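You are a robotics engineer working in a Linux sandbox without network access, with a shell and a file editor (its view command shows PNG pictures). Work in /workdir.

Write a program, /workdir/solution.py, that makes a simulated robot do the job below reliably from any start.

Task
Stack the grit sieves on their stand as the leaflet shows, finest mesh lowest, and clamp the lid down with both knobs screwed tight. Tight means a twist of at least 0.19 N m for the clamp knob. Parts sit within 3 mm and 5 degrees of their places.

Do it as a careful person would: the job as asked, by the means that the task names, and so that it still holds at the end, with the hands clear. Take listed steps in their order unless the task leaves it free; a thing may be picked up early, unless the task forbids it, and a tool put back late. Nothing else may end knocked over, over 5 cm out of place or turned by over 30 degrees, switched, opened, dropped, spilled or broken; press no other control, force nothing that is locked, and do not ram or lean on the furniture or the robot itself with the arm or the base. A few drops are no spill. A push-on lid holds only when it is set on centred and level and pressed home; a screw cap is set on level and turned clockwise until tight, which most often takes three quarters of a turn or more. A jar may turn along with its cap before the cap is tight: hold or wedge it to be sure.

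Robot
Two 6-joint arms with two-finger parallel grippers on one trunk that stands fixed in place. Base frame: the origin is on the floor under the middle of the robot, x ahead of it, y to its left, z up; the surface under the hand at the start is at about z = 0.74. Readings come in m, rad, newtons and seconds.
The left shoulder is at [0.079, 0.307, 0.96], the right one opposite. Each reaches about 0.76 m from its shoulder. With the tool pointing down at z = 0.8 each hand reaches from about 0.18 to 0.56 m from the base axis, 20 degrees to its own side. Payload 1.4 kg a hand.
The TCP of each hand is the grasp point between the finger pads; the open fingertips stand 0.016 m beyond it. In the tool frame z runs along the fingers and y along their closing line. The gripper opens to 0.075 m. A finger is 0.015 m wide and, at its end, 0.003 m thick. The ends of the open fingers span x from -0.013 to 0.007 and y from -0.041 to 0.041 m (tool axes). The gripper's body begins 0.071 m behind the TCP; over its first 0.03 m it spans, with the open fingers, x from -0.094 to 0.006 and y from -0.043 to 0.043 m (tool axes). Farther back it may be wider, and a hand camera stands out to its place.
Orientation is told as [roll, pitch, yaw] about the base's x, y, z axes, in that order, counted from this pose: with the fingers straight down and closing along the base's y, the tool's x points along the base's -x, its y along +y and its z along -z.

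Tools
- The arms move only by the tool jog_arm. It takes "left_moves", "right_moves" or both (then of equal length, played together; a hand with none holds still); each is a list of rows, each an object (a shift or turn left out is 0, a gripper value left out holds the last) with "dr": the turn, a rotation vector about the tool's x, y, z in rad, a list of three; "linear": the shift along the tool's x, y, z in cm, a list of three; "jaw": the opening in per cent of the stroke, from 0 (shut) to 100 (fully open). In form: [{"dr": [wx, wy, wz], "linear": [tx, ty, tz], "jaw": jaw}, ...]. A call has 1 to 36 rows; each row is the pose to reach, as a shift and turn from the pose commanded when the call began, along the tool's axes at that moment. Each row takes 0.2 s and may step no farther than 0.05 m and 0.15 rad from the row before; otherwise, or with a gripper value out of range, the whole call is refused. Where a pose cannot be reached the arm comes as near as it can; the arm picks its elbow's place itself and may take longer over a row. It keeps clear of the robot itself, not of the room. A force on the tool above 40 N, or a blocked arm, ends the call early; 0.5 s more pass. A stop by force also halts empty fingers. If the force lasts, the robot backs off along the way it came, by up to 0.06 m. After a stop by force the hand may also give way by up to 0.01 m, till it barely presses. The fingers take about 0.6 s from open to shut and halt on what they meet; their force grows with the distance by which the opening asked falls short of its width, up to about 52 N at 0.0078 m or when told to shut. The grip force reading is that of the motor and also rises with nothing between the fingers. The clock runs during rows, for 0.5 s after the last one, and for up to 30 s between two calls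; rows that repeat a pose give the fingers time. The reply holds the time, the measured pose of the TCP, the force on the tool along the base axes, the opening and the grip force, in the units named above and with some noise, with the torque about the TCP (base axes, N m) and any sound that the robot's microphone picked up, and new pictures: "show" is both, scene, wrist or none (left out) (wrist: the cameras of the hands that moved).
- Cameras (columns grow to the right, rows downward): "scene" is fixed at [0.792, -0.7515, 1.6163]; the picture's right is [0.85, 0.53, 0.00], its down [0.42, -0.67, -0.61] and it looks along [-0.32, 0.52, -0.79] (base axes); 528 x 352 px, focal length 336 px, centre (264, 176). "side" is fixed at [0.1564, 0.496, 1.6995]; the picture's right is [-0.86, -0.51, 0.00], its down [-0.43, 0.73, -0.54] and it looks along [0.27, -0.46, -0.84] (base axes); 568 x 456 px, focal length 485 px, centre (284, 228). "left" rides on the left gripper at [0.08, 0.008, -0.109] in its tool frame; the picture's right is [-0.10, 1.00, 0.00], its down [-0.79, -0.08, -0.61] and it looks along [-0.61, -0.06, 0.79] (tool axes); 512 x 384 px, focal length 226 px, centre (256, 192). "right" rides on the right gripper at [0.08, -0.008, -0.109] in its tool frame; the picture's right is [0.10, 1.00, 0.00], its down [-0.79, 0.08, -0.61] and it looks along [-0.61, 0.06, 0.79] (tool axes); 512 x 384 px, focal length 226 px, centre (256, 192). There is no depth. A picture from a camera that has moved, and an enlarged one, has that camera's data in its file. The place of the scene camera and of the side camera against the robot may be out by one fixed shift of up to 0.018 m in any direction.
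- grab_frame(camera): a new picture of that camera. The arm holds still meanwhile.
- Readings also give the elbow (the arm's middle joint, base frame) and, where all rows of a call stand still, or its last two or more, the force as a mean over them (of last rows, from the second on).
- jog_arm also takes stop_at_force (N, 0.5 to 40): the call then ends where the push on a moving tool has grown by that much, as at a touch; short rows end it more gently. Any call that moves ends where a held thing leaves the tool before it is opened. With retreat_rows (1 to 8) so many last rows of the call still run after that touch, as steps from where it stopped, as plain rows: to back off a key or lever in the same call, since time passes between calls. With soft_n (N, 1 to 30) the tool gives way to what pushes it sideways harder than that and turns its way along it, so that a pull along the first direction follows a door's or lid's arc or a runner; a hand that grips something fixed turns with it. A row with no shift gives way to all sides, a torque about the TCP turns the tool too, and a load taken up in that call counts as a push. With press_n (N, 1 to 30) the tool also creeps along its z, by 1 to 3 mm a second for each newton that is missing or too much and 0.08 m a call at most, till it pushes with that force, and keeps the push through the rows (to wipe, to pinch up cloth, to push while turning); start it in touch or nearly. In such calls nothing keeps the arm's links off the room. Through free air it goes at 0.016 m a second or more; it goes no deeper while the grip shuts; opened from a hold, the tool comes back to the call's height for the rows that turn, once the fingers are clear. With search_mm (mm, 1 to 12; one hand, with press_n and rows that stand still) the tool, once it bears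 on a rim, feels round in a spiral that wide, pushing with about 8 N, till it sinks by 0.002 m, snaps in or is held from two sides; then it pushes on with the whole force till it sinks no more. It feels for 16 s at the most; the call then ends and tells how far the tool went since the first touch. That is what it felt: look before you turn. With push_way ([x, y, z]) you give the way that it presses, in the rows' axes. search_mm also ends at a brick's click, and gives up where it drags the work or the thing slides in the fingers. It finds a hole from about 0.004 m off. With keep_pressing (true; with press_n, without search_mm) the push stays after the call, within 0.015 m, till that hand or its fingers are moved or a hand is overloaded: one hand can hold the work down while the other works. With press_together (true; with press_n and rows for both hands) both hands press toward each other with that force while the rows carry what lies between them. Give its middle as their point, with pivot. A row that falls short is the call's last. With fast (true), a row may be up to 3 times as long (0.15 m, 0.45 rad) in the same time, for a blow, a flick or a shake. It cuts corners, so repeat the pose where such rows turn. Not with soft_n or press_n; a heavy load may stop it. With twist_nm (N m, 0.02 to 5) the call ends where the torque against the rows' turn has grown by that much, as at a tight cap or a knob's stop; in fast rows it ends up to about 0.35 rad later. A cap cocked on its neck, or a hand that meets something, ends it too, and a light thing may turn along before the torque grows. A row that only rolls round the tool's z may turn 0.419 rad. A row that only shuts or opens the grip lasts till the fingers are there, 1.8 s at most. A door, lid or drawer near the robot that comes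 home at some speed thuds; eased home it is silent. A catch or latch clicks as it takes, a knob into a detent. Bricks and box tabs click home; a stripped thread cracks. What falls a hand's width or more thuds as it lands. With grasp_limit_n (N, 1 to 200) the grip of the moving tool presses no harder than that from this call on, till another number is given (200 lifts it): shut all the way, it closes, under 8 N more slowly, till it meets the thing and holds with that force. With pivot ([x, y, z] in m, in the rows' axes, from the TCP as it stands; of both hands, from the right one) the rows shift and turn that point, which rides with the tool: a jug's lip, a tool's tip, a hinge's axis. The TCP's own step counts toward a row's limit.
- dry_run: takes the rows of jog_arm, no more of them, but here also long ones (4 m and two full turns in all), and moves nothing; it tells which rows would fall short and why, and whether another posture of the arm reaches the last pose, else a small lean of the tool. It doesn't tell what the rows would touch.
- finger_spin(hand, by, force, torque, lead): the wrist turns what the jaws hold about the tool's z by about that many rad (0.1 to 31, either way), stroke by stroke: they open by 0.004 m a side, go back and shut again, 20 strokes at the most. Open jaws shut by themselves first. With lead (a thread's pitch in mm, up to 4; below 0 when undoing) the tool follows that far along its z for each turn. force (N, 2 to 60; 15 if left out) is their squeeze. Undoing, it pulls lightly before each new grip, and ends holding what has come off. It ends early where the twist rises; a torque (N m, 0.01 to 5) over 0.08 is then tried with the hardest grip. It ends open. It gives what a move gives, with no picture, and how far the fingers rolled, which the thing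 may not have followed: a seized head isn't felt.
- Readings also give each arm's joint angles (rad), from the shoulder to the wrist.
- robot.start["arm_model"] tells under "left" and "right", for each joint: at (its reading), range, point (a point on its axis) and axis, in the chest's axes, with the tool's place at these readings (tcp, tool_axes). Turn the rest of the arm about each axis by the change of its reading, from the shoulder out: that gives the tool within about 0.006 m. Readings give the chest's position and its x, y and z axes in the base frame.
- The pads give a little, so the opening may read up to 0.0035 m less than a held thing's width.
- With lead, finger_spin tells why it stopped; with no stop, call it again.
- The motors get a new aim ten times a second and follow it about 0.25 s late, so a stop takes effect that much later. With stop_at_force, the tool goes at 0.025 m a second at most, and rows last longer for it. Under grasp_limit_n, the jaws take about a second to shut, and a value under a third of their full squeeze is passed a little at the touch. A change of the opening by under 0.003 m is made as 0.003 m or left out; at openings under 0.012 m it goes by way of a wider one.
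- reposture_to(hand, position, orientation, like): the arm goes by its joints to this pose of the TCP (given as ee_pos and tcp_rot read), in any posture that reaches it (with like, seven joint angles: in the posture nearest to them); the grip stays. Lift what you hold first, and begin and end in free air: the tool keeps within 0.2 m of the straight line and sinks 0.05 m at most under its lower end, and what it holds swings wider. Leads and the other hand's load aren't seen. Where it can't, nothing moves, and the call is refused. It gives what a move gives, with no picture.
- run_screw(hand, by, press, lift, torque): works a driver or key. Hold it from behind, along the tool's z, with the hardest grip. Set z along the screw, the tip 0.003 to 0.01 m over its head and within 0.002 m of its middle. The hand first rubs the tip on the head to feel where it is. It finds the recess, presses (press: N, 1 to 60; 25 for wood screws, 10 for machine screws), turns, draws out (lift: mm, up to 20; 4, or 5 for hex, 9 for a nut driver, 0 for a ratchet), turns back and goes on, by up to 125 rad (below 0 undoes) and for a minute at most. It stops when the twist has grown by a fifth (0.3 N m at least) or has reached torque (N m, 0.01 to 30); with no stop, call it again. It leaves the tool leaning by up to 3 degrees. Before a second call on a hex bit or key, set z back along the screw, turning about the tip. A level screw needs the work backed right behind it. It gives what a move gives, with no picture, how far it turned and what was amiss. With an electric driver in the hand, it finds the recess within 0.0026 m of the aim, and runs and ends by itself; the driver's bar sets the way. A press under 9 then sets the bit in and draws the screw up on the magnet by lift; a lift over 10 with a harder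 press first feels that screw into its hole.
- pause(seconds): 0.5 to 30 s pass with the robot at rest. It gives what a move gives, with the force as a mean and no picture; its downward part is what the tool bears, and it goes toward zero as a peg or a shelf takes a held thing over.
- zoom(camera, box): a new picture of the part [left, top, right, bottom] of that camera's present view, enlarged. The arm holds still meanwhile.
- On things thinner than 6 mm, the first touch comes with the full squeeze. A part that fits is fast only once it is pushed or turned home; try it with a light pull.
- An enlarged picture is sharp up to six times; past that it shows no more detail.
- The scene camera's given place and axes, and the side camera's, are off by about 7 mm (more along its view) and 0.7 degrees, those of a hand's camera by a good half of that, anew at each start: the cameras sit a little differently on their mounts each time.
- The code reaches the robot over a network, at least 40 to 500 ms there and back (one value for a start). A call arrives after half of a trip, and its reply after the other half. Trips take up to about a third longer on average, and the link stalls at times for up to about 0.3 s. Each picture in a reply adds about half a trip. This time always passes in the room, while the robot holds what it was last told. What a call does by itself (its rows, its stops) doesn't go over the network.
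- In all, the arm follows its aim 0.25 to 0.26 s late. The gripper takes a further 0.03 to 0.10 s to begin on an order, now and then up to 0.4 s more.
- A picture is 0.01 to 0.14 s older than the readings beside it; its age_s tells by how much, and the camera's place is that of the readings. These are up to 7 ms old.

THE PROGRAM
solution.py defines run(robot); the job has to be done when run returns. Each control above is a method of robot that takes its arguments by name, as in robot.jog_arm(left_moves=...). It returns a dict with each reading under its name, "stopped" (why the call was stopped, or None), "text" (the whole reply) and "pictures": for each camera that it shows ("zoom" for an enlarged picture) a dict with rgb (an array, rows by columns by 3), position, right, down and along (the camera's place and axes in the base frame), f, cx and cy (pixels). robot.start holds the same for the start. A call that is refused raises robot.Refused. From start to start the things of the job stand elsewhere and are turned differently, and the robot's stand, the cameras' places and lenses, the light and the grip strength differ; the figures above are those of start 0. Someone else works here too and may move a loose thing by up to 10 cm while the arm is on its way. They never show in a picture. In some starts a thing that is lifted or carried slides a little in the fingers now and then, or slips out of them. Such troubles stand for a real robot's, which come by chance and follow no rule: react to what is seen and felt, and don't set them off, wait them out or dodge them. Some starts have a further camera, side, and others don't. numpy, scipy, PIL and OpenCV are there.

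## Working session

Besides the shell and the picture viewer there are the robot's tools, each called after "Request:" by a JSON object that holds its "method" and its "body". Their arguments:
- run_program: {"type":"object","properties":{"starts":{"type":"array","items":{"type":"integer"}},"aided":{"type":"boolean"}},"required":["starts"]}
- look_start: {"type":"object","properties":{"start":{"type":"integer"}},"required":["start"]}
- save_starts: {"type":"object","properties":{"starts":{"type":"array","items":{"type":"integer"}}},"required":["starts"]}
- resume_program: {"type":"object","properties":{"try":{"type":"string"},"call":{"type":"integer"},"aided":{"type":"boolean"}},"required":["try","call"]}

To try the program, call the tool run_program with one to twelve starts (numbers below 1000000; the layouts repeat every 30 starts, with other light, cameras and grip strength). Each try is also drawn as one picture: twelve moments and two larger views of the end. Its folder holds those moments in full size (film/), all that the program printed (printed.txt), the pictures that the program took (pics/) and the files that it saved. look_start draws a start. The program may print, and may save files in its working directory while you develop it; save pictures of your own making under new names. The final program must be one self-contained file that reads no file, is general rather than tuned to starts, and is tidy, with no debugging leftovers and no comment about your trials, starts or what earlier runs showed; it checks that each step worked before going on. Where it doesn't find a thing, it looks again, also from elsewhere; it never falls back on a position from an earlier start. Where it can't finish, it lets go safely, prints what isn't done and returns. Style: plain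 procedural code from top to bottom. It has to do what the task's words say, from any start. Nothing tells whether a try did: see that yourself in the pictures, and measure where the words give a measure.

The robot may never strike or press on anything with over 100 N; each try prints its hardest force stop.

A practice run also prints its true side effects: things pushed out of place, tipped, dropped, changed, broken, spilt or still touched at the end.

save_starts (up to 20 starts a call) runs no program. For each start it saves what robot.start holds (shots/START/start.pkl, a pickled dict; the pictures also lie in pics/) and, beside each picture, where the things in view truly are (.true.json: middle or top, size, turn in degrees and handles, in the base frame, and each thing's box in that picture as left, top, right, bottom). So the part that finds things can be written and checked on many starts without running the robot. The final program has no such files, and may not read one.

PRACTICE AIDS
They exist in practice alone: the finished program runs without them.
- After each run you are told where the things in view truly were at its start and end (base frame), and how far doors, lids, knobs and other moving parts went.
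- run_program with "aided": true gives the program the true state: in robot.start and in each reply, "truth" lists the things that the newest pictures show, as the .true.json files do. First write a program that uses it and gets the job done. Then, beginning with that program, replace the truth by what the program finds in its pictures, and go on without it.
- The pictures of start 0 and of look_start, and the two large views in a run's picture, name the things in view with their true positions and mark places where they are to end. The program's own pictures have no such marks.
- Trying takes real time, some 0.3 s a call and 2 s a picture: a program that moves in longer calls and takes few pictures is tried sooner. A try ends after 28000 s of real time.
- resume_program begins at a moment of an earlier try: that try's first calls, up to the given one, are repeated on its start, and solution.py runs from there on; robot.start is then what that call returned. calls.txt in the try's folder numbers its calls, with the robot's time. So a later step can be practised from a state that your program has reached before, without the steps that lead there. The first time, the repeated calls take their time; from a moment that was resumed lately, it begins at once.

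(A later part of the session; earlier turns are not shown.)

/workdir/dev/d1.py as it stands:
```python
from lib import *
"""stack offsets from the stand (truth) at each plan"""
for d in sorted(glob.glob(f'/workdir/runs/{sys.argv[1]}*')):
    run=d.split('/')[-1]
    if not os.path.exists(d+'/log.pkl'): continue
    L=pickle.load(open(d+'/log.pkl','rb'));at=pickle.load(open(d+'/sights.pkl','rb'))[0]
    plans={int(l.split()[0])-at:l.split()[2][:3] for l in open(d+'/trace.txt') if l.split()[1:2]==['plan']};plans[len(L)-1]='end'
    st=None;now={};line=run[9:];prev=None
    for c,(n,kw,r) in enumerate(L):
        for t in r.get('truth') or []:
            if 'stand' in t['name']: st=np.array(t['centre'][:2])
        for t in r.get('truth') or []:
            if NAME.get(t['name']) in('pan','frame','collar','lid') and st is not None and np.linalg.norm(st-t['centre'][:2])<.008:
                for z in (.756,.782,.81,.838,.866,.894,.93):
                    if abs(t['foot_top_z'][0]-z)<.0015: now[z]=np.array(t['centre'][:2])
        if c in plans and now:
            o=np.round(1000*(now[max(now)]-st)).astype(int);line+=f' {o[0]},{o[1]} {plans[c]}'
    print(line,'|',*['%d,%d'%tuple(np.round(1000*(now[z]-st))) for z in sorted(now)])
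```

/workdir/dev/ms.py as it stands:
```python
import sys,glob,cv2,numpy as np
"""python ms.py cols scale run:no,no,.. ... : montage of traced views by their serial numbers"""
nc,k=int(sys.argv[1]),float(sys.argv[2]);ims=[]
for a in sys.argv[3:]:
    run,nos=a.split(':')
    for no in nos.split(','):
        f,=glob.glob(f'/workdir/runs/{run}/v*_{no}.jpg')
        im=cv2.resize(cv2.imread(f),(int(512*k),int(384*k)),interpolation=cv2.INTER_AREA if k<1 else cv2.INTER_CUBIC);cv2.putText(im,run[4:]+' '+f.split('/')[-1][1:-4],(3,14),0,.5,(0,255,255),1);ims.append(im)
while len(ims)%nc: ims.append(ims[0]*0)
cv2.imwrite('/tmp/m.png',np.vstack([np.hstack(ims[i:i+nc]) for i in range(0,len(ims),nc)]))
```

Request:
{"method": "run_program", "body": {"starts": [140,141,142,143,144,145,146,147,148,149,150,152], "aided": true}}

```text
start 140: the program ran to its end; ended at 1593 s after 729 calls; force stops 0; side effects: none; picture: runs/033_start140/film.png
truly, at the start (base frame, m): sieve stand middle [0.479, -0.285, 0.863], turned 180.0 degrees; catch pan middle [0.422, -0.091, 0.757], turned -5.0 degrees; sieve frame middle [0.563, -0.14, 0.758], turned 107.0 degrees; red mesh insert middle [0.563, -0.457, 0.752], turned 16.0 degrees; sieve frame middle [0.533, 0.066, 0.758], turned -164.0 degrees; yellow mesh insert middle [0.296, -0.687, 0.752], turned 78.0 degrees; sieve frame middle [0.644, 0.099, 0.758], turned 88.0 degrees; green mesh insert middle [0.257, -0.465, 0.752], turned 175.0 degrees; sieve frame middle [0.381, 0.068, 0.758], turned -171.0 degrees; blue mesh insert middle [0.386, -0.486, 0.752], turned -15.0 degrees; filling collar middle [0.505, 0.235, 0.762], turned 37.0 degrees; sieve lid middle [0.505, -0.74, 0.755], turned 94.0 degrees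; clamp bar middle [0.313, -0.263, 0.746], turned 88.0 degrees; clamp knob middle [0.261, -0.31, 0.747], turned -148.0 degrees; clamp knob middle [0.44, -0.611, 0.747], turned 2.0 degrees; small blue echeveria middle [0.336, 0.621, 0.77], turned -90.0 degrees
truly, at the end (base frame, m): sieve stand middle [0.479, -0.285, 0.863], turned 180.0 degrees; catch pan middle [0.48, -0.285, 0.773], turned -2.0 degrees; sieve frame middle [0.48, -0.284, 0.8], turned 107.0 degrees; red mesh insert middle [0.481, -0.283, 0.802], turned -51.0 degrees; sieve frame middle [0.48, -0.285, 0.828], turned -177.0 degrees; yellow mesh insert middle [0.481, -0.286, 0.83], turned -87.0 degrees; sieve frame middle [0.48, -0.285, 0.884], turned -41.0 degrees; green mesh insert middle [0.48, -0.285, 0.858], turned -49.0 degrees; sieve frame middle [0.48, -0.285, 0.856], turned 142.0 degrees; blue mesh insert middle [0.479, -0.284, 0.886], turned -51.0 degrees; filling collar middle [0.479, -0.285, 0.916], turned -58.0 degrees; sieve lid middle [0.48, -0.284, 0.945], turned 140.0 degrees; clamp bar middle [0.479, -0.284, 0.967], turned 179.0 degrees; clamp knob middle [0.557, -0.285, 0.98], turned -100.0 degrees; clamp knob middle [0.401, -0.284, 0.98], turned 22.0 degrees; small blue echeveria middle [0.336, 0.621, 0.77], turned -90.0 degrees
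A knob bears a twist of 0.38 N m.
A knob bears a twist of 0.40 N m.
The sieves are stacked and clamped.

start 141: the program ran to its end; ended at 1285 s after 717 calls; force stops 0; side effects: none; picture: runs/033_start141/film.png
truly, at the start (base frame, m): sieve stand middle [0.454, 0.271, 0.863], turned -179.0 degrees; catch pan middle [0.35, 0.416, 0.757], turned -76.0 degrees; sieve frame middle [0.499, 0.413, 0.758], turned 80.0 degrees; red mesh insert middle [0.564, 0.008, 0.752], turned -26.0 degrees; sieve frame middle [0.581, 0.554, 0.758], turned -5.0 degrees; yellow mesh insert middle [0.301, -0.09, 0.752], turned -142.0 degrees; sieve frame middle [0.512, 0.675, 0.758], turned 127.0 degrees; green mesh insert middle [0.434, 0.06, 0.752], turned -104.0 degrees; sieve frame middle [0.337, 0.538, 0.758], turned -89.0 degrees; blue mesh insert middle [0.428, -0.104, 0.752], turned 162.0 degrees; filling collar middle [0.295, 0.655, 0.762], turned 145.0 degrees; sieve lid middle [0.438, -0.221, 0.755], turned 93.0 degrees; clamp bar middle [0.236, 0.417, 0.746], turned 72.0 degrees; clamp knob middle [0.564, 0.131, 0.747], turned 66.0 degrees; clamp knob middle [0.312, -0.199, 0.747], turned 171.0 degrees
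truly, at the end (base frame, m): sieve stand middle [0.454, 0.271, 0.863], turned -179.0 degrees; catch pan middle [0.455, 0.271, 0.773], turned -132.0 degrees; sieve frame middle [0.456, 0.271, 0.8], turned 39.0 degrees; red mesh insert middle [0.457, 0.272, 0.802], turned -70.0 degrees; sieve frame middle [0.455, 0.271, 0.856], turned -38.0 degrees; yellow mesh insert middle [0.456, 0.271, 0.83], turned -176.0 degrees; sieve frame middle [0.455, 0.27, 0.884], turned 72.0 degrees; green mesh insert middle [0.454, 0.272, 0.858], turned -143.0 degrees; sieve frame middle [0.456, 0.271, 0.828], turned -147.0 degrees; blue mesh insert middle [0.454, 0.271, 0.886], turned 139.0 degrees; filling collar middle [0.454, 0.27, 0.916], turned 83.0 degrees; sieve lid middle [0.455, 0.271, 0.945], turned 139.0 degrees; clamp bar middle [0.455, 0.271, 0.967], turned 1.0 degrees; clamp knob middle [0.532, 0.272, 0.98], turned 62.0 degrees; clamp knob middle [0.376, 0.27, 0.98], turned -143.0 degrees
The lid slipped out of the fingers.
A knob bears a twist of 0.37 N m.
A knob bears a twist of 0.32 N m.
The sieves are stacked and clamped.

start 142: the program ran to its end; ended at 1519 s after 867 calls; force stops 0; side effects: none; picture: runs/033_start142/film.png
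truly, at the start (base frame, m): sieve stand middle [0.545, -0.207, 0.863], turned 6.0 degrees; catch pan middle [0.3, -0.145, 0.757], turned 6.0 degrees; sieve frame middle [0.608, -0.051, 0.758], turned 73.0 degrees; red mesh insert middle [0.611, -0.356, 0.752], turned -43.0 degrees; sieve frame middle [0.564, 0.078, 0.758], turned -79.0 degrees; yellow mesh insert middle [0.402, -0.398, 0.752], turned 107.0 degrees; sieve frame middle [0.52, 0.258, 0.758], turned -51.0 degrees; green mesh insert middle [0.387, -0.52, 0.752], turned 91.0 degrees; sieve frame middle [0.389, 0.096, 0.758], turned 171.0 degrees; blue mesh insert middle [0.604, -0.49, 0.752], turned -99.0 degrees; filling collar middle [0.354, 0.267, 0.762], turned -19.0 degrees; sieve lid middle [0.431, -0.632, 0.755], turned 147.0 degrees; clamp bar middle [0.393, -0.094, 0.746], turned -89.0 degrees; clamp knob middle [0.657, -0.568, 0.747], turned -163.0 degrees; clamp knob middle [0.307, -0.366, 0.747], turned 162.0 degrees; small blue echeveria middle [0.386, 0.671, 0.77], turned -90.0 degrees
truly, at the end (base frame, m): sieve stand middle [0.545, -0.207, 0.863], turned 6.0 degrees; catch pan middle [0.545, -0.207, 0.773], turned 0.0 degrees; sieve frame middle [0.546, -0.206, 0.8], turned 36.0 degrees; red mesh insert middle [0.547, -0.207, 0.802], turned 54.0 degrees; sieve frame middle [0.547, -0.207, 0.828], turned -66.0 degrees; yellow mesh insert middle [0.547, -0.206, 0.83], turned -158.0 degrees; sieve frame middle [0.547, -0.207, 0.884], turned -123.0 degrees; green mesh insert middle [0.548, -0.206, 0.858], turned -151.0 degrees; sieve frame middle [0.547, -0.206, 0.856], turned 137.0 degrees; blue mesh insert middle [0.548, -0.206, 0.886], turned 4.0 degrees; filling collar middle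 [0.546, -0.208, 0.916], turned -52.0 degrees; sieve lid middle [0.546, -0.209, 0.945], turned -160.0 degrees; clamp bar middle [0.545, -0.208, 0.967], turned -174.0 degrees; clamp knob middle [0.468, -0.215, 0.98], turned -143.0 degrees; clamp knob middle [0.623, -0.199, 0.98], turned -136.0 degrees; small blue echeveria middle [0.386, 0.671, 0.77], turned -90.0 degrees
The frame slipped out of the fingers.
A knob bears a twist of 0.36 N m.
A knob bears a twist of 0.38 N m.
The sieves are stacked and clamped.

start 143: the program ran to its end; ended at 1288 s after 649 calls; force stops 0; side effects: none; picture: runs/033_start143/film.png
truly, at the start (base frame, m): sieve stand middle [0.465, -0.211, 0.863], turned 75.0 degrees; catch pan middle [0.433, 0.031, 0.757], turned 41.0 degrees; sieve frame middle [0.608, 0.078, 0.758], turned 6.0 degrees; red mesh insert middle [0.422, -0.439, 0.752], turned -21.0 degrees; sieve frame middle [0.53, 0.216, 0.758], turned -106.0 degrees; yellow mesh insert middle [0.399, -0.569, 0.752], turned -81.0 degrees; sieve frame middle [0.434, 0.399, 0.758], turned -81.0 degrees; green mesh insert middle [0.612, -0.036, 0.752], turned -176.0 degrees; sieve frame middle [0.41, 0.174, 0.758], turned -74.0 degrees; blue mesh insert middle [0.309, -0.175, 0.752], turned -107.0 degrees; filling collar middle [0.319, 0.343, 0.762], turned 172.0 degrees; sieve lid middle [0.561, -0.42, 0.755], turned -77.0 degrees; clamp bar middle [0.305, 0.094, 0.746], turned 104.0 degrees; clamp knob middle [0.65, -0.289, 0.747], turned -132.0 degrees; clamp knob middle [0.51, -0.621, 0.747], turned 120.0 degrees; small blue echeveria middle [0.386, 0.771, 0.77], turned -90.0 degrees
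truly, at the end (base frame, m): sieve stand middle [0.464, -0.211, 0.863], turned 75.0 degrees; catch pan middle [0.464, -0.211, 0.773], turned 60.0 degrees; sieve frame middle [0.465, -0.21, 0.8], turned -14.0 degrees; red mesh insert middle [0.464, -0.209, 0.802], turned -13.0 degrees; sieve frame middle [0.465, -0.211, 0.856], turned -151.0 degrees; yellow mesh insert middle [0.466, -0.211, 0.83], turned -59.0 degrees; sieve frame middle [0.465, -0.211, 0.884], turned 175.0 degrees; green mesh insert middle [0.466, -0.21, 0.858], turned -176.0 degrees; sieve frame middle [0.465, -0.211, 0.828], turned -85.0 degrees; blue mesh insert middle [0.464, -0.211, 0.886], turned -129.0 degrees; filling collar middle [0.465, -0.211, 0.916], turned 68.0 degrees; sieve lid middle [0.464, -0.211, 0.945], turned -54.0 degrees; clamp bar middle [0.464, -0.212, 0.967], turned 74.0 degrees; clamp knob middle [0.485, -0.136, 0.98], turned -136.0 degrees; clamp knob middle [0.444, -0.286, 0.98], turned 148.0 degrees
A knob bears a twist of 0.35 N m.
A knob bears a twist of 0.34 N m.
The sieves are stacked and clamped.

start 144: the program ran to its end; ended at 1396 s after 721 calls; force stops 0; side effects: none; picture: runs/033_start144/film.png
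truly, at the start (base frame, m): sieve stand middle [0.457, 0.158, 0.863], turned -90.0 degrees; catch pan middle [0.296, 0.306, 0.757], turned -114.0 degrees; sieve frame middle [0.543, 0.324, 0.758], turned 0.0 degrees; red mesh insert middle [0.546, -0.006, 0.752], turned 0.0 degrees; sieve frame middle [0.532, 0.432, 0.758], turned 81.0 degrees; yellow mesh insert middle [0.396, -0.049, 0.752], turned -35.0 degrees; sieve frame middle [0.575, 0.539, 0.758], turned -4.0 degrees; green mesh insert middle [0.258, -0.082, 0.752], turned -18.0 degrees; sieve frame middle [0.397, 0.442, 0.758], turned -106.0 degrees; blue mesh insert middle [0.543, -0.18, 0.752], turned 168.0 degrees; filling collar middle [0.386, 0.571, 0.762], turned 30.0 degrees; sieve lid middle [0.35, -0.231, 0.755], turned 161.0 degrees; clamp bar middle [0.286, 0.138, 0.746], turned 46.0 degrees; clamp knob middle [0.251, -0.368, 0.747], turned 168.0 degrees; clamp knob middle [0.328, -0.39, 0.747], turned 27.0 degrees
truly, at the end (base frame, m): sieve stand middle [0.457, 0.158, 0.863], turned -90.0 degrees; catch pan middle [0.458, 0.158, 0.773], turned 151.0 degrees; sieve frame middle [0.457, 0.158, 0.8], turned -39.0 degrees; red mesh insert middle [0.457, 0.158, 0.802], turned -8.0 degrees; sieve frame middle [0.458, 0.159, 0.828], turned -21.0 degrees; yellow mesh insert middle [0.459, 0.159, 0.83], turned 8.0 degrees; sieve frame middle [0.459, 0.159, 0.884], turned -85.0 degrees; green mesh insert middle [0.459, 0.159, 0.858], turned 34.0 degrees; sieve frame middle [0.459, 0.158, 0.856], turned 160.0 degrees; blue mesh insert middle [0.46, 0.159, 0.886], turned -162.0 degrees; filling collar middle [0.458, 0.159, 0.916], turned -59.0 degrees; sieve lid middle [0.458, 0.159, 0.945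], turned -154.0 degrees; clamp bar middle [0.457, 0.158, 0.967], turned -90.0 degrees; clamp knob middle [0.458, 0.08, 0.98], turned -80.0 degrees; clamp knob middle [0.457, 0.236, 0.98], turned 97.0 degrees
A knob bears a twist of 0.37 N m.
A knob bears a twist of 0.34 N m.
The sieves are stacked and clamped.

start 145: the program ran to its end; ended at 964 s after 488 calls; force stops 0; side effects: none; picture: runs/033_start145/film.png
truly, at the start (base frame, m): sieve stand middle [0.414, 0.203, 0.863], turned -92.0 degrees; catch pan middle [0.2, 0.356, 0.757], turned -53.0 degrees; sieve frame middle [0.433, 0.37, 0.758], turned -80.0 degrees; red mesh insert middle [0.228, 0.003, 0.752], turned 115.0 degrees; sieve frame middle [0.404, 0.519, 0.758], turned -78.0 degrees; yellow mesh insert middle [0.259, -0.12, 0.752], turned -94.0 degrees; sieve frame middle [0.448, 0.707, 0.758], turned -141.0 degrees; green mesh insert middle [0.384, 0.032, 0.752], turned -146.0 degrees; sieve frame middle [0.273, 0.512, 0.758], turned 119.0 degrees; blue mesh insert middle [0.415, -0.103, 0.752], turned -84.0 degrees; filling collar middle [0.245, 0.673, 0.762], turned -139.0 degrees; sieve lid middle [0.306, -0.24, 0.755], turned -136.0 degrees; clamp bar middle [0.306, 0.235, 0.746], turned -87.0 degrees; clamp knob middle [0.586, -0.036, 0.747], turned -137.0 degrees; clamp knob middle [0.336, -0.054, 0.747], turned -44.0 degrees; leaflet middle [0.667, 0.299, 0.873], turned -74.0 degrees
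truly, at the end (base frame, m): sieve stand middle [0.414, 0.203, 0.863], turned -92.0 degrees; catch pan middle [0.415, 0.202, 0.773], turned 166.0 degrees; sieve frame middle [0.415, 0.202, 0.8], turned 146.0 degrees; red mesh insert middle [0.414, 0.203, 0.802], turned -170.0 degrees; sieve frame middle [0.415, 0.202, 0.828], turned 174.0 degrees; yellow mesh insert middle [0.417, 0.202, 0.83], turned -42.0 degrees; sieve frame middle [0.414, 0.203, 0.884], turned 125.0 degrees; green mesh insert middle [0.414, 0.204, 0.858], turned -100.0 degrees; sieve frame middle [0.415, 0.203, 0.856], turned 28.0 degrees; blue mesh insert middle [0.415, 0.204, 0.886], turned -53.0 degrees; filling collar middle [0.414, 0.202, 0.916], turned 107.0 degrees; sieve lid middle [0.415, 0.201, 0.945], turned -91.0 degrees; clamp bar middle [0.405, 0.262, 0.768], turned -164.0 degrees; clamp knob middle [0.586, -0.036, 0.747], turned -137.0 degrees; clamp knob middle [0.336, -0.054, 0.747], turned -44.0 degrees
The frame slipped out of the fingers.
The bar slipped out of the fingers.
Not done, could not seat the bar. Left to do: seat the bar, seat the knob, seat the knob, tighten the knobs.

start 146: the program ran to its end; ended at 1337 s after 644 calls; force stops 0; side effects: none; picture: runs/033_start146/film.png
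truly, at the start (base frame, m): sieve stand middle [0.452, -0.272, 0.863], turned -177.0 degrees; catch pan middle [0.299, -0.076, 0.757], turned -89.0 degrees; sieve frame middle [0.438, -0.09, 0.758], turned -57.0 degrees; red mesh insert middle [0.285, -0.487, 0.752], turned 139.0 degrees; sieve frame middle [0.455, 0.089, 0.758], turned -149.0 degrees; yellow mesh insert middle [0.277, -0.633, 0.752], turned 28.0 degrees; sieve frame middle [0.521, 0.228, 0.758], turned -153.0 degrees; green mesh insert middle [0.545, -0.531, 0.752], turned 180.0 degrees; sieve frame middle [0.31, 0.055, 0.758], turned 87.0 degrees; blue mesh insert middle [0.364, -0.779, 0.752], turned 62.0 degrees; filling collar middle [0.369, 0.275, 0.762], turned 120.0 degrees; sieve lid middle [0.422, -0.63, 0.755], turned -8.0 degrees; clamp bar middle [0.273, -0.232, 0.746], turned -82.0 degrees; clamp knob middle [0.487, -0.437, 0.747], turned -159.0 degrees; clamp knob middle [0.397, -0.452, 0.747], turned 29.0 degrees; small blue echeveria middle [0.336, 0.621, 0.77], turned -90.0 degrees
truly, at the end (base frame, m): sieve stand middle [0.452, -0.272, 0.863], turned -176.0 degrees; catch pan middle [0.452, -0.271, 0.773], turned -148.0 degrees; sieve frame middle [0.453, -0.271, 0.8], turned -59.0 degrees; red mesh insert middle [0.453, -0.272, 0.802], turned -86.0 degrees; sieve frame middle [0.452, -0.272, 0.856], turned 164.0 degrees; yellow mesh insert middle [0.452, -0.272, 0.83], turned -167.0 degrees; sieve frame middle [0.452, -0.272, 0.884], turned 120.0 degrees; green mesh insert middle [0.451, -0.272, 0.858], turned -75.0 degrees; sieve frame middle [0.452, -0.272, 0.828], turned 43.0 degrees; blue mesh insert middle [0.453, -0.272, 0.886], turned -154.0 degrees; filling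 collar middle [0.452, -0.272, 0.916], turned 98.0 degrees; sieve lid middle [0.452, -0.272, 0.945], turned 45.0 degrees; clamp bar middle [0.452, -0.271, 0.967], turned 4.0 degrees; clamp knob middle [0.53, -0.267, 0.98], turned -159.0 degrees; clamp knob middle [0.374, -0.276, 0.98], turned 38.0 degrees; small blue echeveria middle [0.336, 0.621, 0.77], turned -90.0 degrees
A knob bears a twist of 0.37 N m.
A knob bears a twist of 0.35 N m.
The sieves are stacked and clamped.

start 147: the program ran to its end; ended at 1450 s after 686 calls; force stops 0; side effects: none; picture: runs/033_start147/film.png
truly, at the start (base frame, m): sieve stand middle [0.499, 0.008, 0.863], turned -113.0 degrees; catch pan middle [0.376, 0.227, 0.757], turned -97.0 degrees; sieve frame middle [0.549, 0.221, 0.758], turned 96.0 degrees; red mesh insert middle [0.255, 0.061, 0.752], turned -97.0 degrees; sieve frame middle [0.591, 0.351, 0.758], turned -108.0 degrees; yellow mesh insert middle [0.407, -0.232, 0.752], turned 18.0 degrees; sieve frame middle [0.48, 0.538, 0.758], turned -81.0 degrees; green mesh insert middle [0.309, -0.11, 0.752], turned 46.0 degrees; sieve frame middle [0.443, 0.348, 0.758], turned -79.0 degrees; blue mesh insert middle [0.525, -0.29, 0.752], turned 52.0 degrees; filling collar middle [0.269, 0.426, 0.762], turned 83.0 degrees; sieve lid middle [0.386, -0.427, 0.755], turned -180.0 degrees; clamp bar middle [0.261, 0.234, 0.746], turned -92.0 degrees; clamp knob middle [0.566, -0.191, 0.747], turned 13.0 degrees; clamp knob middle [0.419, -0.349, 0.747], turned 48.0 degrees
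truly, at the end (base frame, m): sieve stand middle [0.499, 0.008, 0.863], turned -113.0 degrees; catch pan middle [0.499, 0.008, 0.773], turned -135.0 degrees; sieve frame middle [0.5, 0.008, 0.8], turned 42.0 degrees; red mesh insert middle [0.5, 0.008, 0.802], turned -59.0 degrees; sieve frame middle [0.5, 0.009, 0.856], turned 156.0 degrees; yellow mesh insert middle [0.5, 0.008, 0.83], turned -7.0 degrees; sieve frame middle [0.499, 0.009, 0.884], turned 173.0 degrees; green mesh insert middle [0.5, 0.009, 0.858], turned 84.0 degrees; sieve frame middle [0.5, 0.009, 0.828], turned -172.0 degrees; blue mesh insert middle [0.499, 0.01, 0.886], turned 46.0 degrees; filling collar middle [0.499, 0.009, 0.916], turned -22.0 degrees; sieve lid middle [0.499, 0.008, 0.945], turned -120.0 degrees; clamp bar middle [0.499, 0.009, 0.967], turned -113.0 degrees; clamp knob middle [0.529, 0.08, 0.98], turned 44.0 degrees; clamp knob middle [0.468, -0.064, 0.98], turned 65.0 degrees
A knob bears a twist of 0.37 N m.
A knob bears a twist of 0.39 N m.
The sieves are stacked and clamped.

start 148: the program ran to its end; ended at 1972 s after 1160 calls; force stops 0; side effects: none; picture: runs/033_start148/film.png
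truly, at the start (base frame, m): sieve stand middle [0.516, -0.098, 0.863], turned -89.0 degrees; catch pan middle [0.42, 0.075, 0.757], turned -97.0 degrees; sieve frame middle [0.577, 0.068, 0.758], turned 4.0 degrees; red mesh insert middle [0.451, -0.286, 0.752], turned -68.0 degrees; sieve frame middle [0.618, 0.199, 0.758], turned -67.0 degrees; yellow mesh insert middle [0.342, -0.425, 0.752], turned -150.0 degrees; sieve frame middle [0.457, 0.378, 0.758], turned -161.0 degrees; green mesh insert middle [0.464, -0.565, 0.752], turned 108.0 degrees; sieve frame middle [0.301, 0.125, 0.758], turned -100.0 degrees; blue mesh insert middle [0.627, -0.356, 0.752], turned 29.0 degrees; filling collar middle [0.472, 0.241, 0.762], turned -1.0 degrees; sieve lid middle [0.638, -0.583, 0.755], turned 82.0 degrees; clamp bar middle [0.327, -0.104, 0.746], turned 58.0 degrees; clamp knob middle [0.324, -0.243, 0.747], turned 41.0 degrees; clamp knob middle [0.314, -0.323, 0.747], turned 3.0 degrees
truly, at the end (base frame, m): sieve stand middle [0.516, -0.098, 0.863], turned -89.0 degrees; catch pan middle [0.517, -0.098, 0.773], turned -114.0 degrees; sieve frame middle [0.517, -0.099, 0.8], turned 17.0 degrees; red mesh insert middle [0.518, -0.098, 0.802], turned -52.0 degrees; sieve frame middle [0.517, -0.099, 0.856], turned -114.0 degrees; yellow mesh insert middle [0.518, -0.1, 0.83], turned -113.0 degrees; sieve frame middle [0.517, -0.098, 0.884], turned 145.0 degrees; sieve frame middle [0.518, -0.099, 0.828], turned -98.0 degrees; blue mesh insert middle [0.517, -0.099, 0.886], turned 52.0 degrees; filling collar middle [0.516, -0.099, 0.916], turned -27.0 degrees; sieve lid middle [0.515, -0.098, 0.945], turned 135.0 degrees; clamp bar middle [0.517,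 -0.098, 0.967], turned -89.0 degrees; clamp knob middle [0.517, -0.176, 0.98], turned 1.0 degrees; clamp knob middle [0.515, -0.02, 0.98], turned 59.0 degrees; small blue echeveria middle [0.386, 0.771, 0.77], turned -90.0 degrees
A knob bears a twist of 0.39 N m.
A knob bears a twist of 0.37 N m.
The sieves are stacked and clamped.

start 149: the program ran to its end; ended at 1588 s after 686 calls; force stops 0; side effects: none; picture: runs/033_start149/film.png
truly, at the start (base frame, m): sieve stand middle [0.486, 0.129, 0.863], turned -87.0 degrees; catch pan middle [0.381, 0.31, 0.757], turned -86.0 degrees; sieve frame middle [0.491, 0.553, 0.758], turned -120.0 degrees; red mesh insert middle [0.533, -0.127, 0.752], turned -163.0 degrees; sieve frame middle [0.538, 0.335, 0.758], turned -83.0 degrees; yellow mesh insert middle [0.34, -0.288, 0.752], turned 91.0 degrees; sieve frame middle [0.265, 0.38, 0.758], turned 14.0 degrees; green mesh insert middle [0.367, -0.079, 0.752], turned -69.0 degrees; sieve frame middle [0.258, 0.148, 0.758], turned 79.0 degrees; blue mesh insert middle [0.25, -0.011, 0.752], turned -68.0 degrees; filling collar middle [0.373, 0.523, 0.762], turned -176.0 degrees; sieve lid middle [0.531, -0.361, 0.755], turned -125.0 degrees; clamp bar middle [0.36, 0.089, 0.746], turned -80.0 degrees; clamp knob middle [0.628, -0.245, 0.747], turned 168.0 degrees; clamp knob middle [0.351, -0.398, 0.747], turned -73.0 degrees
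truly, at the end (base frame, m): sieve stand middle [0.486, 0.129, 0.863], turned -87.0 degrees; catch pan middle [0.486, 0.129, 0.773], turned -147.0 degrees; sieve frame middle [0.486, 0.129, 0.884], turned 133.0 degrees; red mesh insert middle [0.487, 0.13, 0.802], turned -133.0 degrees; sieve frame middle [0.487, 0.13, 0.8], turned -145.0 degrees; yellow mesh insert middle [0.487, 0.131, 0.83], turned 69.0 degrees; sieve frame middle [0.486, 0.13, 0.856], turned -118.0 degrees; green mesh insert middle [0.487, 0.13, 0.858], turned -16.0 degrees; sieve frame middle [0.487, 0.131, 0.828], turned 38.0 degrees; blue mesh insert middle [0.486, 0.13, 0.886], turned -8.0 degrees; filling collar middle [0.486, 0.129, 0.916], turned 102.0 degrees; sieve lid middle [0.485, 0.13, 0.945], turned -80.0 degrees; clamp bar middle [0.486, 0.129, 0.967], turned -88.0 degrees; clamp knob middle [0.489, 0.052, 0.98], turned -173.0 degrees; clamp knob middle [0.482, 0.207, 0.98], turned 0.0 degrees
A knob bears a twist of 0.42 N m.
A knob bears a twist of 0.41 N m.
The sieves are stacked and clamped.

start 150: the program ran to its end; ended at 1360 s after 794 calls; force stops 0; side effects: none; picture: runs/033_start150/film.png
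truly, at the start (base frame, m): sieve stand middle [0.46, -0.093, 0.863], turned -88.0 degrees; catch pan middle [0.406, 0.072, 0.757], turned -90.0 degrees; sieve frame middle [0.612, -0.028, 0.758], turned -87.0 degrees; red mesh insert middle [0.544, -0.282, 0.752], turned 84.0 degrees; sieve frame middle [0.613, 0.168, 0.758], turned 44.0 degrees; yellow mesh insert middle [0.353, -0.45, 0.752], turned 171.0 degrees; sieve frame middle [0.602, 0.314, 0.758], turned -63.0 degrees; green mesh insert middle [0.418, -0.265, 0.752], turned -100.0 degrees; sieve frame middle [0.396, 0.216, 0.758], turned 94.0 degrees; blue mesh insert middle [0.485, -0.412, 0.752], turned -91.0 degrees; filling collar middle [0.435, 0.42, 0.762], turned -5.0 degrees; sieve lid middle [0.6, -0.593, 0.755], turned 14.0 degrees; clamp bar middle [0.312, -0.134, 0.746], turned 83.0 degrees; clamp knob middle [0.301, -0.288, 0.747], turned 163.0 degrees; clamp knob middle [0.461, -0.519, 0.747], turned 54.0 degrees; small blue echeveria middle [0.386, 0.771, 0.77], turned -90.0 degrees
truly, at the end (base frame, m): sieve stand middle [0.459, -0.093, 0.863], turned -88.0 degrees; catch pan middle [0.459, -0.093, 0.773], turned -119.0 degrees; sieve frame middle [0.459, -0.093, 0.8], turned -112.0 degrees; red mesh insert middle [0.458, -0.093, 0.802], turned 88.0 degrees; sieve frame middle [0.459, -0.093, 0.828], turned -3.0 degrees; yellow mesh insert middle [0.459, -0.094, 0.83], turned -152.0 degrees; sieve frame middle [0.46, -0.093, 0.884], turned -103.0 degrees; green mesh insert middle [0.46, -0.094, 0.858], turned -92.0 degrees; sieve frame middle [0.46, -0.093, 0.856], turned 56.0 degrees; blue mesh insert middle [0.46, -0.093, 0.886], turned -52.0 degrees; filling collar middle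 [0.459, -0.093, 0.916], turned -82.0 degrees; sieve lid middle [0.459, -0.093, 0.945], turned 74.0 degrees; clamp bar middle [0.46, -0.093, 0.967], turned 92.0 degrees; clamp knob middle [0.462, -0.171, 0.98], turned 126.0 degrees; clamp knob middle [0.457, -0.015, 0.98], turned 101.0 degrees
A knob bears a twist of 0.39 N m.
A knob bears a twist of 0.32 N m.
The sieves are stacked and clamped.

start 152: the program ran to its end; ended at 1734 s after 751 calls; force stops 0; side effects: none; picture: runs/033_start152/film.png
truly, at the start (base frame, m): sieve stand middle [0.496, -0.2, 0.863], turned -90.0 degrees; catch pan middle [0.334, -0.02, 0.757], turned -22.0 degrees; sieve frame middle [0.344, -0.192, 0.758], turned 44.0 degrees; red mesh insert middle [0.546, -0.416, 0.752], turned -68.0 degrees; sieve frame middle [0.497, 0.058, 0.758], turned -150.0 degrees; yellow mesh insert middle [0.411, -0.541, 0.752], turned -8.0 degrees; sieve frame middle [0.702, 0.251, 0.758], turned 146.0 degrees; green mesh insert middle [0.419, -0.418, 0.752], turned 102.0 degrees; sieve frame middle [0.358, 0.099, 0.758], turned 5.0 degrees; blue mesh insert middle [0.618, -0.535, 0.752], turned 121.0 degrees; filling collar middle [0.429, 0.215, 0.762], turned 14.0 degrees; sieve lid middle [0.554, -0.69, 0.755], turned 116.0 degrees; clamp bar middle [0.651, -0.216, 0.746], turned 100.0 degrees; clamp knob middle [0.3, -0.413, 0.747], turned 75.0 degrees; clamp knob middle [0.524, -0.542, 0.747], turned 38.0 degrees
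truly, at the end (base frame, m): sieve stand middle [0.496, -0.2, 0.863], turned -90.0 degrees; catch pan middle [0.497, -0.2, 0.773], turned -30.0 degrees; sieve frame middle [0.496, -0.2, 0.8], turned 54.0 degrees; red mesh insert middle [0.496, -0.199, 0.802], turned -58.0 degrees; sieve frame middle [0.496, -0.2, 0.828], turned -116.0 degrees; yellow mesh insert middle [0.496, -0.201, 0.83], turned 30.0 degrees; sieve frame middle [0.497, -0.2, 0.884], turned 92.0 degrees; green mesh insert middle [0.497, -0.199, 0.858], turned 119.0 degrees; sieve frame middle [0.496, -0.199, 0.856], turned 16.0 degrees; blue mesh insert middle [0.497, -0.199, 0.886], turned 159.0 degrees; filling collar middle [0.496, -0.2, 0.916], turned -26.0 degrees; sieve lid middle [0.496, -0.2, 0.945], turned 168.0 degrees; clamp bar middle [0.496, -0.199, 0.967], turned -90.0 degrees; clamp knob middle [0.496, -0.278, 0.98], turned 93.0 degrees; clamp knob middle [0.496, -0.122, 0.98], turned 66.0 degrees; small blue echeveria middle [0.386, 0.671, 0.77], turned -90.0 degrees
A knob bears a twist of 0.37 N m.
A knob bears a twist of 0.39 N m.
The sieves are stacked and clamped.
```

```bash
cd /workdir/dev; export OMP_NUM_THREADS=1; python c5.py 033 v; python d1.py 033 | sed 's/ bar .*|/ |/'; grep -h "real time" ../runs/033*/trace.txt | tr '\n' ';'
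```

```text
start140  (+1.1 +0.1) (+1.4 +0.1) (-0.9 +0.2) (+0.3 +0.2) (-0.5 +1.0) (+0.2 +0.1) (+0.1 +0.4) (+2.3 +0.7) (+0.4 -0.2) (+1.8 -0.3)
start141  (+0.5 -0.3) (+0.8 -0.0) (+0.5 +0.0) (+0.4 -0.4) (+0.7 +0.3) (+0.3 -0.7) (+0.2 -0.1) (+1.0 -0.4)
start142  (+0.6 +0.5) (+0.1 +0.1) (+0.3 -0.3) (+0.4 +0.2) (-1.5 -0.9) (-0.4 -0.5) (+0.4 -0.3) (-0.2 -0.2)
start143  (-0.5 -0.3) (-0.1 +0.5) (+0.2 +0.2) (+1.3 +0.2) (-1.2 -0.3) (-0.1 +0.5) (-0.9 +0.4) (-0.5 +0.3)
start144  (-0.1 -0.2) (-0.5 +0.2) (-0.1 +0.4) (+0.3 +1.2) (-0.2 +0.5) (+0.7 +0.8) (+0.4 +0.4) (+0.8 +0.5)
start145  (+0.2 +0.4) (-0.2 +0.2) (+0.0 +0.6) (+1.3 +0.5) (-0.1 +0.7) (+0.4 -0.5) (+0.6 +0.1)
start146  (+1.0 +0.5) (+0.5 +0.2) (-0.4 +0.2) (-0.9 +0.0) (-0.3 +0.6) (-0.1 -0.3) (-0.3 -0.1) (-0.6 +0.6)
start147  (+0.1 +0.2) (-0.6 -0.6) (-0.5 -0.1) (-0.6 +3.9) (+0.8 +0.1) (-0.9 +0.3) (-0.4 +0.5)
start148  (+0.0 -0.3) (-0.0 +0.1) (-0.1 +3.9) (+2.4 +6.3) (-0.6 -0.2) (-0.0 +0.2) (-0.4 +0.1)
start149  (+0.1 -0.7) (-0.4 -0.8) (-1.5 +0.1) (-2.0 +0.6) (-0.5 +0.5) (+1.0 +0.2) (+0.5 +0.0) (-0.2 +0.2)
start150  (-0.6 -0.4) (-0.3 -0.6) (-0.1 -0.1) (+0.4 +0.3) (+0.1 -0.0) (-0.6 -0.3) (-0.8 -0.2) (-0.4 +0.3)
start152  (-0.9 -0.2) (-0.7 -0.4) (-0.0 -0.3) (-1.0 -0.5) (-0.2 -0.1) (-0.2 -0.1) (-0.1 -0.3) (-0.0 +0.3) (+0.0 +0.1)
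0.782 12 err mean [ 0.1 -0.1] sd [0.6 0.4] true lean [-0.4 -0.3] [0.7 0.7] after [-0.5 -0.3] [0.5 0.5]
0.81 12 err mean [-0.  -0.1] sd [0.6 0.4] true lean [-0.6 -0.3] [1.  0.4] after [-0.1  0.1] [0.6 0.5]
0.838 12 err mean [-0.2  0.4] sd [0.5 1.1] true lean [-0.4 -0.3] [1.1 0.7] after [-0.3 -0.5] [1.  0.8]
0.866 12 err mean [0.2 1. ] sd [1.1 1.9] true lean [-0.7 -0.4] [1. 1.] after [-0.3 -0.4] [1.2 0.9]
0.894 12 err mean [-0.3  0.2] sd [0.6 0.5] true lean [-0.5 -0.9] [1.4 1. ] after [-0.4 -0.4] [0.6 0.7]
0.93 36 err mean [0.1 0.1] sd [0.7 0.4] true lean [-0.5  0.1] [1.2 0.6] after [-0.3 -0. ] [1.  0.6]
140 -1,0 fra -1,0 red -1,0 fra 1,0 yel 1,0 fra 1,0 fra 0,0 gre 0,0 fra 0,0 fra 0,0 blu -1,1 col 1,1 lid 1,1 | 1,0 1,1 1,0 1,0 1,0 0,0 1,1
141 1,0 fra 0,-1 red 0,-1 fra 3,1 yel 3,1 yel 3,1 fra 1,0 gre 1,0 fra 0,-1 blu 0,-1 col 0,0 lid 0,0 lid 1,0 | 1,0 2,0 2,0 1,0 1,-1 0,-1 1,0
142 0,0 fra 0,0 fra -2,0 red -2,0 fra 0,0 yel 1,0 fra 1,1 gre 1,1 fra 1,1 fra 0,-2 blu 0,-2 col 0,0 lid 0,-1 | 0,0 1,1 2,0 2,1 2,0 1,-1 1,-2
143 -1,-1 fra 0,1 red -1,1 fra -1,1 yel -1,1 fra 0,0 gre 0,0 fra -1,2 blu -1,2 col 0,0 lid -1,0 | 0,0 1,1 1,0 1,0 1,0 1,0 0,0
144 0,3 fra 1,1 red 1,1 fra 1,0 yel 1,0 fra 1,0 gre 1,0 fra 1,0 blu 1,1 col 0,0 lid 1,1 | 1,0 0,0 1,1 2,0 2,1 1,1 1,1
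145 0,0 fra 3,1 red 3,1 fra -1,0 yel -1,0 fra -1,0 fra 2,-2 gre 1,-1 fra 1,0 blu 1,1 col 1,0 lid 1,0 | 1,-1 1,-1 1,-1 1,0 0,0 0,-1 1,-2
146 1,3 fra 0,1 red 0,1 fra 0,0 yel 0,0 fra -1,-1 gre -1,-1 fra -1,1 blu 0,0 col 0,0 lid -1,0 | 0,1 1,1 0,0 0,0 0,0 0,0 0,0
147 0,-2 fra -1,5 red -1,5 fra 0,1 yel 0,1 fra 2,4 gre 2,4 fra 2,2 blu 2,2 col 2,1 lid 0,0 | 0,0 1,0 1,1 1,1 0,1 0,1 0,0
148 4,4 fra 1,-1 red 1,-1 fra 0,-1 yel 0,-1 fra -1,4 gre -1,4 fra 3,-1 blu 3,-1 col 2,-1 lid -1,0 | 1,0 1,-1 2,-1 1,-1 1,0 0,-1 -1,0
149 0,3 fra 0,2 red 0,2 fra 0,1 yel 1,2 fra 1,1 gre 1,1 fra -1,1 blu -1,1 col 1,0 lid 0,0 | 0,0 1,1 1,2 0,1 0,0 0,0 -1,1
150 0,0 fra -2,-3 red -2,-3 fra 0,0 yel 0,0 fra 3,3 gre 3,3 fra 1,0 blu 0,0 col 0,0 lid -1,0 | 0,0 0,0 0,0 1,0 1,0 0,0 0,0
152 -3,-2 fra -3,-2 red -3,-2 fra 1,-2 yel 1,-2 fra -1,0 gre 0,0 fra -1,1 blu 0,1 col 0,0 lid 0,0 | 1,0 0,0 0,0 0,1 1,0 0,0 0,0
729 real time 3289.5 cpu 159.2;717 real time 2998.5 cpu 118.7;867 real time 3805.2 cpu 135.6;649 real time 2899.5 cpu 133.0;721 real time 3023.3 cpu 133.3;488 real time 1370.0 cpu 251.7;644 real time 3090.2 cpu 125.2;686 real time 3169.9 cpu 123.5;1160 real time 3998.2 cpu 173.6;686 real time 3343.0 cpu 121.8;794 real time 3013.0 cpu 118.4;751 real time 3678.5 cpu 139.5;
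```

```bash
cd /workdir/dev; awk '/plan bar/{c++} c>=1' ../runs/033_start145/trace.txt | cut -c1-150 | grep -v "flat bar" | head -70
```

```text
355 plan bar left stops 0 ease 0.32 0.288 pitch 30.0 off [0.078 0] to [0.41 0.204 0.961]
356   jog l 17 0.048  err [-0.8 0.8 1.4] F [-0.3 0 0] M [0 0.03 -0.06] w 47.6 
358   see bar sc 0.91 sh 0.42 d [0 1.4 1.1] tilt 1.9 sd [0.3 0.3 0.6] v0358_165.jpg
359   jog l 8 None  err [0.8 0.2 0.8] F [-0.3 0.7 -0.5] M [-0.03 0.01 0.03] w 47.6 
360   see bar sc 0.92 sh 0.52 d [0.2 1.3 -0.9] tilt 1.6 sd [0.2 0.3 0.3] v0360_166.jpg
361   jog l 1 None  err [0.3 0.2 0.1] F [-0.1 -0.2 0.5] M [0.03 -0.01 -0.02] w 47.6 
362   jog l 4 None {'stop_at_force': 12} err [0.7 -0.1 -0.4] F [-0.6 -0.4 0] M [0.01 -0.01 -0.01] w 47.6 
363   jog l 4 0  err [2.0 0.1 0.3] F [0.3 -0.3 1.9] M [0.02 -0.06 -0.03] w 23.1 
363 width 23.1
364   jog l 10 None  err [-2.2 0.9 -1.2] F [0.7 0.3 -2.4] M [0.11 -0.04 0.03] w 23.1 
365   see bar sc 0.88 sh 0.40 d [-6.8 -8.8 0.3] tilt 1.0 sd [0.1 0.3 0.1] v0365_167.jpg
365   see bar sc 0.89 sh 0.40 d [-6.8 -8.9 0.3] tilt 1.0 sd [0.1 0.3 0.1] v0365_168.jpg
366   jog l 27 None  err [-5.6 3.3 -0.4] F [-2.6 0.5 -2.2] M [-0.07 0.04 0.17] w 23.1 
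366 aside None
367   see stand none v0367_169.jpg
368   see bar sc 0.80 sh 0.40 d [-2.1 -1.8 -12.3] tilt 7.5 sd [0.1 0.4 0.4] v0368_170.jpg
368   see bar sc 0.84 sh 0.40 d [-2.3 -1.9 -13.1] tilt 8.1 sd [0.1 0.4 0.4] v0368_171.jpg
369   jog l 3 None  err [0.8 -1.5 0.2] F [-1.4 0.7 -2.6] M [-0.08 0.02 0.17] w 23.1 
370   jog l 5 None  err [-5.0 -0.6 0.9] F [-1.7 1.3 -1.5] M [-0.07 0.09 0.21] w 23.1 
370 aside None
371   see stand none v0371_172.jpg
372   see bar sc 0.86 sh 0.40 d [-3.3 -0.7 -7.6] tilt 5.4 sd [0.1 0.4 0.5] v0372_173.jpg
372   see bar sc 0.87 sh 0.40 d [-3.3 -0.6 -7.7] tilt 5.6 sd [0.1 0.4 0.4] v0372_174.jpg
373   jog l 2 None  err [0.5 -0.7 -1.0] F [-2.7 0.1 -0.9] M [-0.06 0.03 0.22] w 23.1 
374   jog l 4 None  err [-5.3 -0.5 0.1] F [-4.0 0 -2.0] M [-0.11 0.11 0.37] w 23.5 
374 aside None
375   see stand sc 0.79 sh 0.04 d [2.9 1.9 0.4] tilt 0.6 sd [1.8 2.4 5.5] v0375_175.jpg
376   see bar sc 0.79 sh 0.39 d [-2.3 0.2 -6.2] tilt 5.4 sd [0.1 0.2 0.3] v0376_176.jpg
376   see bar sc 0.80 sh 0.39 d [-2.4 0.1 -6.4] tilt 5.6 sd [0.1 0.2 0.3] v0376_177.jpg
376 miss [-11.2 -3.4 4.4] tilt 5.4 yaw 2.3
377   jog l 6 None  err [-4.7 0.5 -0.4] F [-2.8 -1.1 -0.4] M [-0.02 0.07 0.54] w 23.5 
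378   jog l 4 None  err [-2.2 0.3 0.3] F [-3.4 -0.9 -1.2] M [-0.04 0.05 0.61] w 23.5 
379   jog l 4 None  err [1.9 -0.1 0.4] F [-3.9 -0.5 -2.2] M [-0.09 0.12 0.51] w 23.8 
380   see bar sc 0.46 sh 0.39 d [-4.9 2.4 0.6] tilt 3.0 sd [0.2 0.3 0.7] v0380_178.jpg
380   see bar sc 0.48 sh 0.38 d [-2.5 6.9 18.4] tilt 8.4 sd [0.1 0.3 0.4] v0380_179.jpg
380 miss [-2.3 2.1 1.5] tilt 3.0 yaw 1.9
381   jog l 4 None  err [3.7 1.5 -1.8] F [-2.2 -0.3 0.6] M [-0.01 0.11 0.48] w 23.8 
382   jog l 4 None  err [2.1 -0.1 -0.9] F [-0.9 -0.7 -0.7] M [-0.06 0.11 0.38] w 24.1 
383   jog l 4 None  err [2.6 -0.5 1.2] F [-3.5 -0.5 -1.1] M [-0.04 0.09 0.33] w 24.1 
384   see bar sc 0.45 sh 0.41 d [-4.7 2.2 1.1] tilt 1.4 sd [0.3 0.4 0.9] v0384_180.jpg
384   see bar sc 0.39 sh 0.39 d [-1.6 4.5 5.9] tilt 2.7 sd [0.2 0.4 0.8] v0384_181.jpg
384 miss [-0.9 1.6 2.7] tilt 1.4 yaw 2.1
385   jog l 4 None  err [-1.8 1.6 -1.5] F [-1.0 0.4 0.2] M [-0.04 0.09 0.35] w 24.1 
386   jog l 4 None  err [-1.2 0.3 -0.6] F [-1.6 -0.6 0.1] M [-0.04 0.09 0.4] w 24.1 
387   jog l 4 None  err [-0.8 0.3 0.2] F [-2.8 0 -1.7] M [-0.05 0.08 0.4] w 24.1 
388   see bar sc 0.49 sh 0.40 d [-4.3 -0.6 -1.8] tilt 2.0 sd [0.1 0.2 0.4] v0388_182.jpg
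388   see bar sc 0.47 sh 0.40 d [-1.6 0.8 0.8] tilt 0.2 sd [0.2 0.3 0.6] v0388_183.jpg
388 miss [-5.5 -0.5 -1.5] tilt 2.0 yaw 3.5
389 SOUND heard: thud
389   jog l 4 None  err [11.1 -4.5 2.4] F [-1.7 1.1 -0.6] M [-0.02 0.03 0.04] w 0 stopped in row 4 (left hand): the held thing left the tool; the comm
389 DROPPED bar [0.417 0.105 1.0]
390   jog l 2 None  err [-0.5 0.6 0.3] F [-0.7 0.1 -0.9] M [-0.03 0 0] w 0 
392   jog l 14 0.075  err [2.2 -0.8 0.2] F [0.6 -0.5 0.4] M [-0.01 -0.02 0.01] w 74.8 
395   jog l 16 0.075  err [-1.3 -0 -0.5] F [-1.1 -0.5 0.4] M [-0.01 -0.02 -0.04] w 74.8 
398   jog l 9 0.075  err [0.8 0.6 0.1] F [-0.7 -0.5 -0.2] M [-0.02 0 -0.03] w 74.8 
401   jog l 10 0.075  err [-0.3 -0.1 0.2] F [0.7 0.2 0.6] M [-0.01 -0.01 0.04] w 74.8 
404   jog l 14 0.075  err [2.1 -0 -1.1] F [-0.6 0.9 -0.8] M [0.01 -0.03 0.04] w 74.8 
407   jog l 20 0.075  err [-2.2 -1.1 0.4] F [0.9 1.0 0] M [0.01 0.01 -0.01] w 74.8 
410   jog l 21 None  err [-0.3 0.3 0.6] F [0.8 -0.1 1.3] M [-0.01 0.03 0.05] w 74.8 
411   jog r 23 0.075  err [-0.2 1.2 0.3] F [-1.0 0.1 -0.4] M [0.01 -0.02 0.04] w 75.1 
414   jog r 23 None  err [2.8 -3.4 -1.6] F [0.2 -0.8 1.0] M [0 0.02 -0.09] w 75.1 
415   jog l 9 0.075  err [1.3 -1.0 0.3] F [0.6 0.1 0.2] M [-0.03 -0.02 -0.02] w 74.8 
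418   jog l 17 0.075  err [-2.7 -0.1 0.5] F [0.5 0.1 0.2] M [-0.01 -0.03 -0.02] w 74.8 
421   jog l 7 0.075  err [0.9 -1.5 0.8] F [-0.1 -0.3 -1.0] M [0.01 -0.02 0.03] w 74.8 
424   jog l 20 None  err [2.9 1.4 -0] F [-0.1 -0.5 -0.1] M [-0.01 -0.01 -0.04] w 74.8 
425   jog r 26 0.075  err [-1.0 0.5 2.9] F [-0.1 -0.7 -0.6] M [-0.03 -0.02 0.02] w 75.1 
428   jog r 26 None  err [2.2 1.7 -0.1] F [0.3 0.2 0.5] M [-0.01 0.02 -0.02] w 75.1 
429   jog l 26 0.075  err [-1.8 0.8 -0.3] F [-0.2 -0.9 1.1] M [0.03 0.04 -0.02] w 74.8 
432   jog l 17 0.075  err [-0.2 -1.1 -2.4] F [-0.5 0.5 0.3] M [0.02 0.01 0] w 74.8 
435   jog l 16 None  err [1.8 -0.2 0.7] F [-0.5 1.3 -0.3] M [-0.03 0 -0.01] w 74.8 
```

```bash
cd /workdir/dev; grep -n "plan\|MOVED\|drag" ../runs/033_start145/trace.txt | tail -5; grep -h "plan bar" ../runs/0{20,21,22,33}*/trace.txt | awk '{print $4,$6,$11,$13}' | sort | uniq -c | sort -k3,3 -k5,5 | awk '{printf "%s ", $0; if (NR%3==0) print ""}'; python ms.py 4 0.75 033_start145:165,166,167,169,170,175,176,178,180,182
```

```text
305:263 plan frame left stops 0 ease 0.877 0.854 pitch 35.0 off [-0.008 -0.041] to [0.411 0.201 0.866]
339:285 plan blue insert left stops 0 ease 0.929 0.928 pitch 20.0 off [-0.006 0] to [0.41 0.203 0.874]
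379:309 plan collar left stops 0 ease 0.963 0.94 pitch 10.0 off [-0.005 0.041] to [0.41 0.203 0.894]
416:331 plan lid left stops 0 ease 0.875 0.876 pitch 35.0 off [-0.008 0] to [0.41 0.204 0.93]
453:355 plan bar left stops 0 ease 0.32 0.288 pitch 30.0 off [0.078 0] to [0.41 0.204 0.961]
      1 left 0 15.0 [-0.005       1 left 0 20.0 [-0.006       2 right 0 20.0 [-0.006 
      1 left 0 40.0 [-0.008       1 right 0 35.0 [-0.008       3 left 0 45.0 [-0.008 
      1 left 0 50.0 [-0.009       1 left 0 55.0 [-0.009       1 left 0 60.0 [-0.009 
      1 right 0 15.0 [-0.025       2 right 0 20.0 [-0.026       1 right 0 25.0 [-0.027 
      1 right 0 30.0 [-0.027       1 left 0 35.0 [-0.048       1 right 0 40.0 [-0.048 
      1 left 0 60.0 [-0.049       1 right 0 60.0 [-0.049       2 left 0 70.0 [-0.049 
      2 right 0 70.0 [-0.049       4 right 0 40.0 [-0.068       2 left 0 80.0 [-0.069 
      1 left 0 20.0 [-0.091       1 right 0 35.0 [-0.093       1 right 0 40.0 [-0.093 
      1 right 0 45.0 [-0.093       1 left 0 55.0 [-0.094       2 right 0 40.0 [0.012 
      4 left 0 45.0 [0.012       1 left 0 30.0 [0.033       1 right 0 30.0 [0.033 
      1 left 0 30.0 [0.078       1 left 1 25.0 [-0.007       1 left 1 30.0 [-0.007 
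      1 right 1 30.0 [-0.027       2 left 1 40.0 [-0.048       2 left 1 40.0 [-0.068 
      3 right 1 40.0 [-0.068 
```

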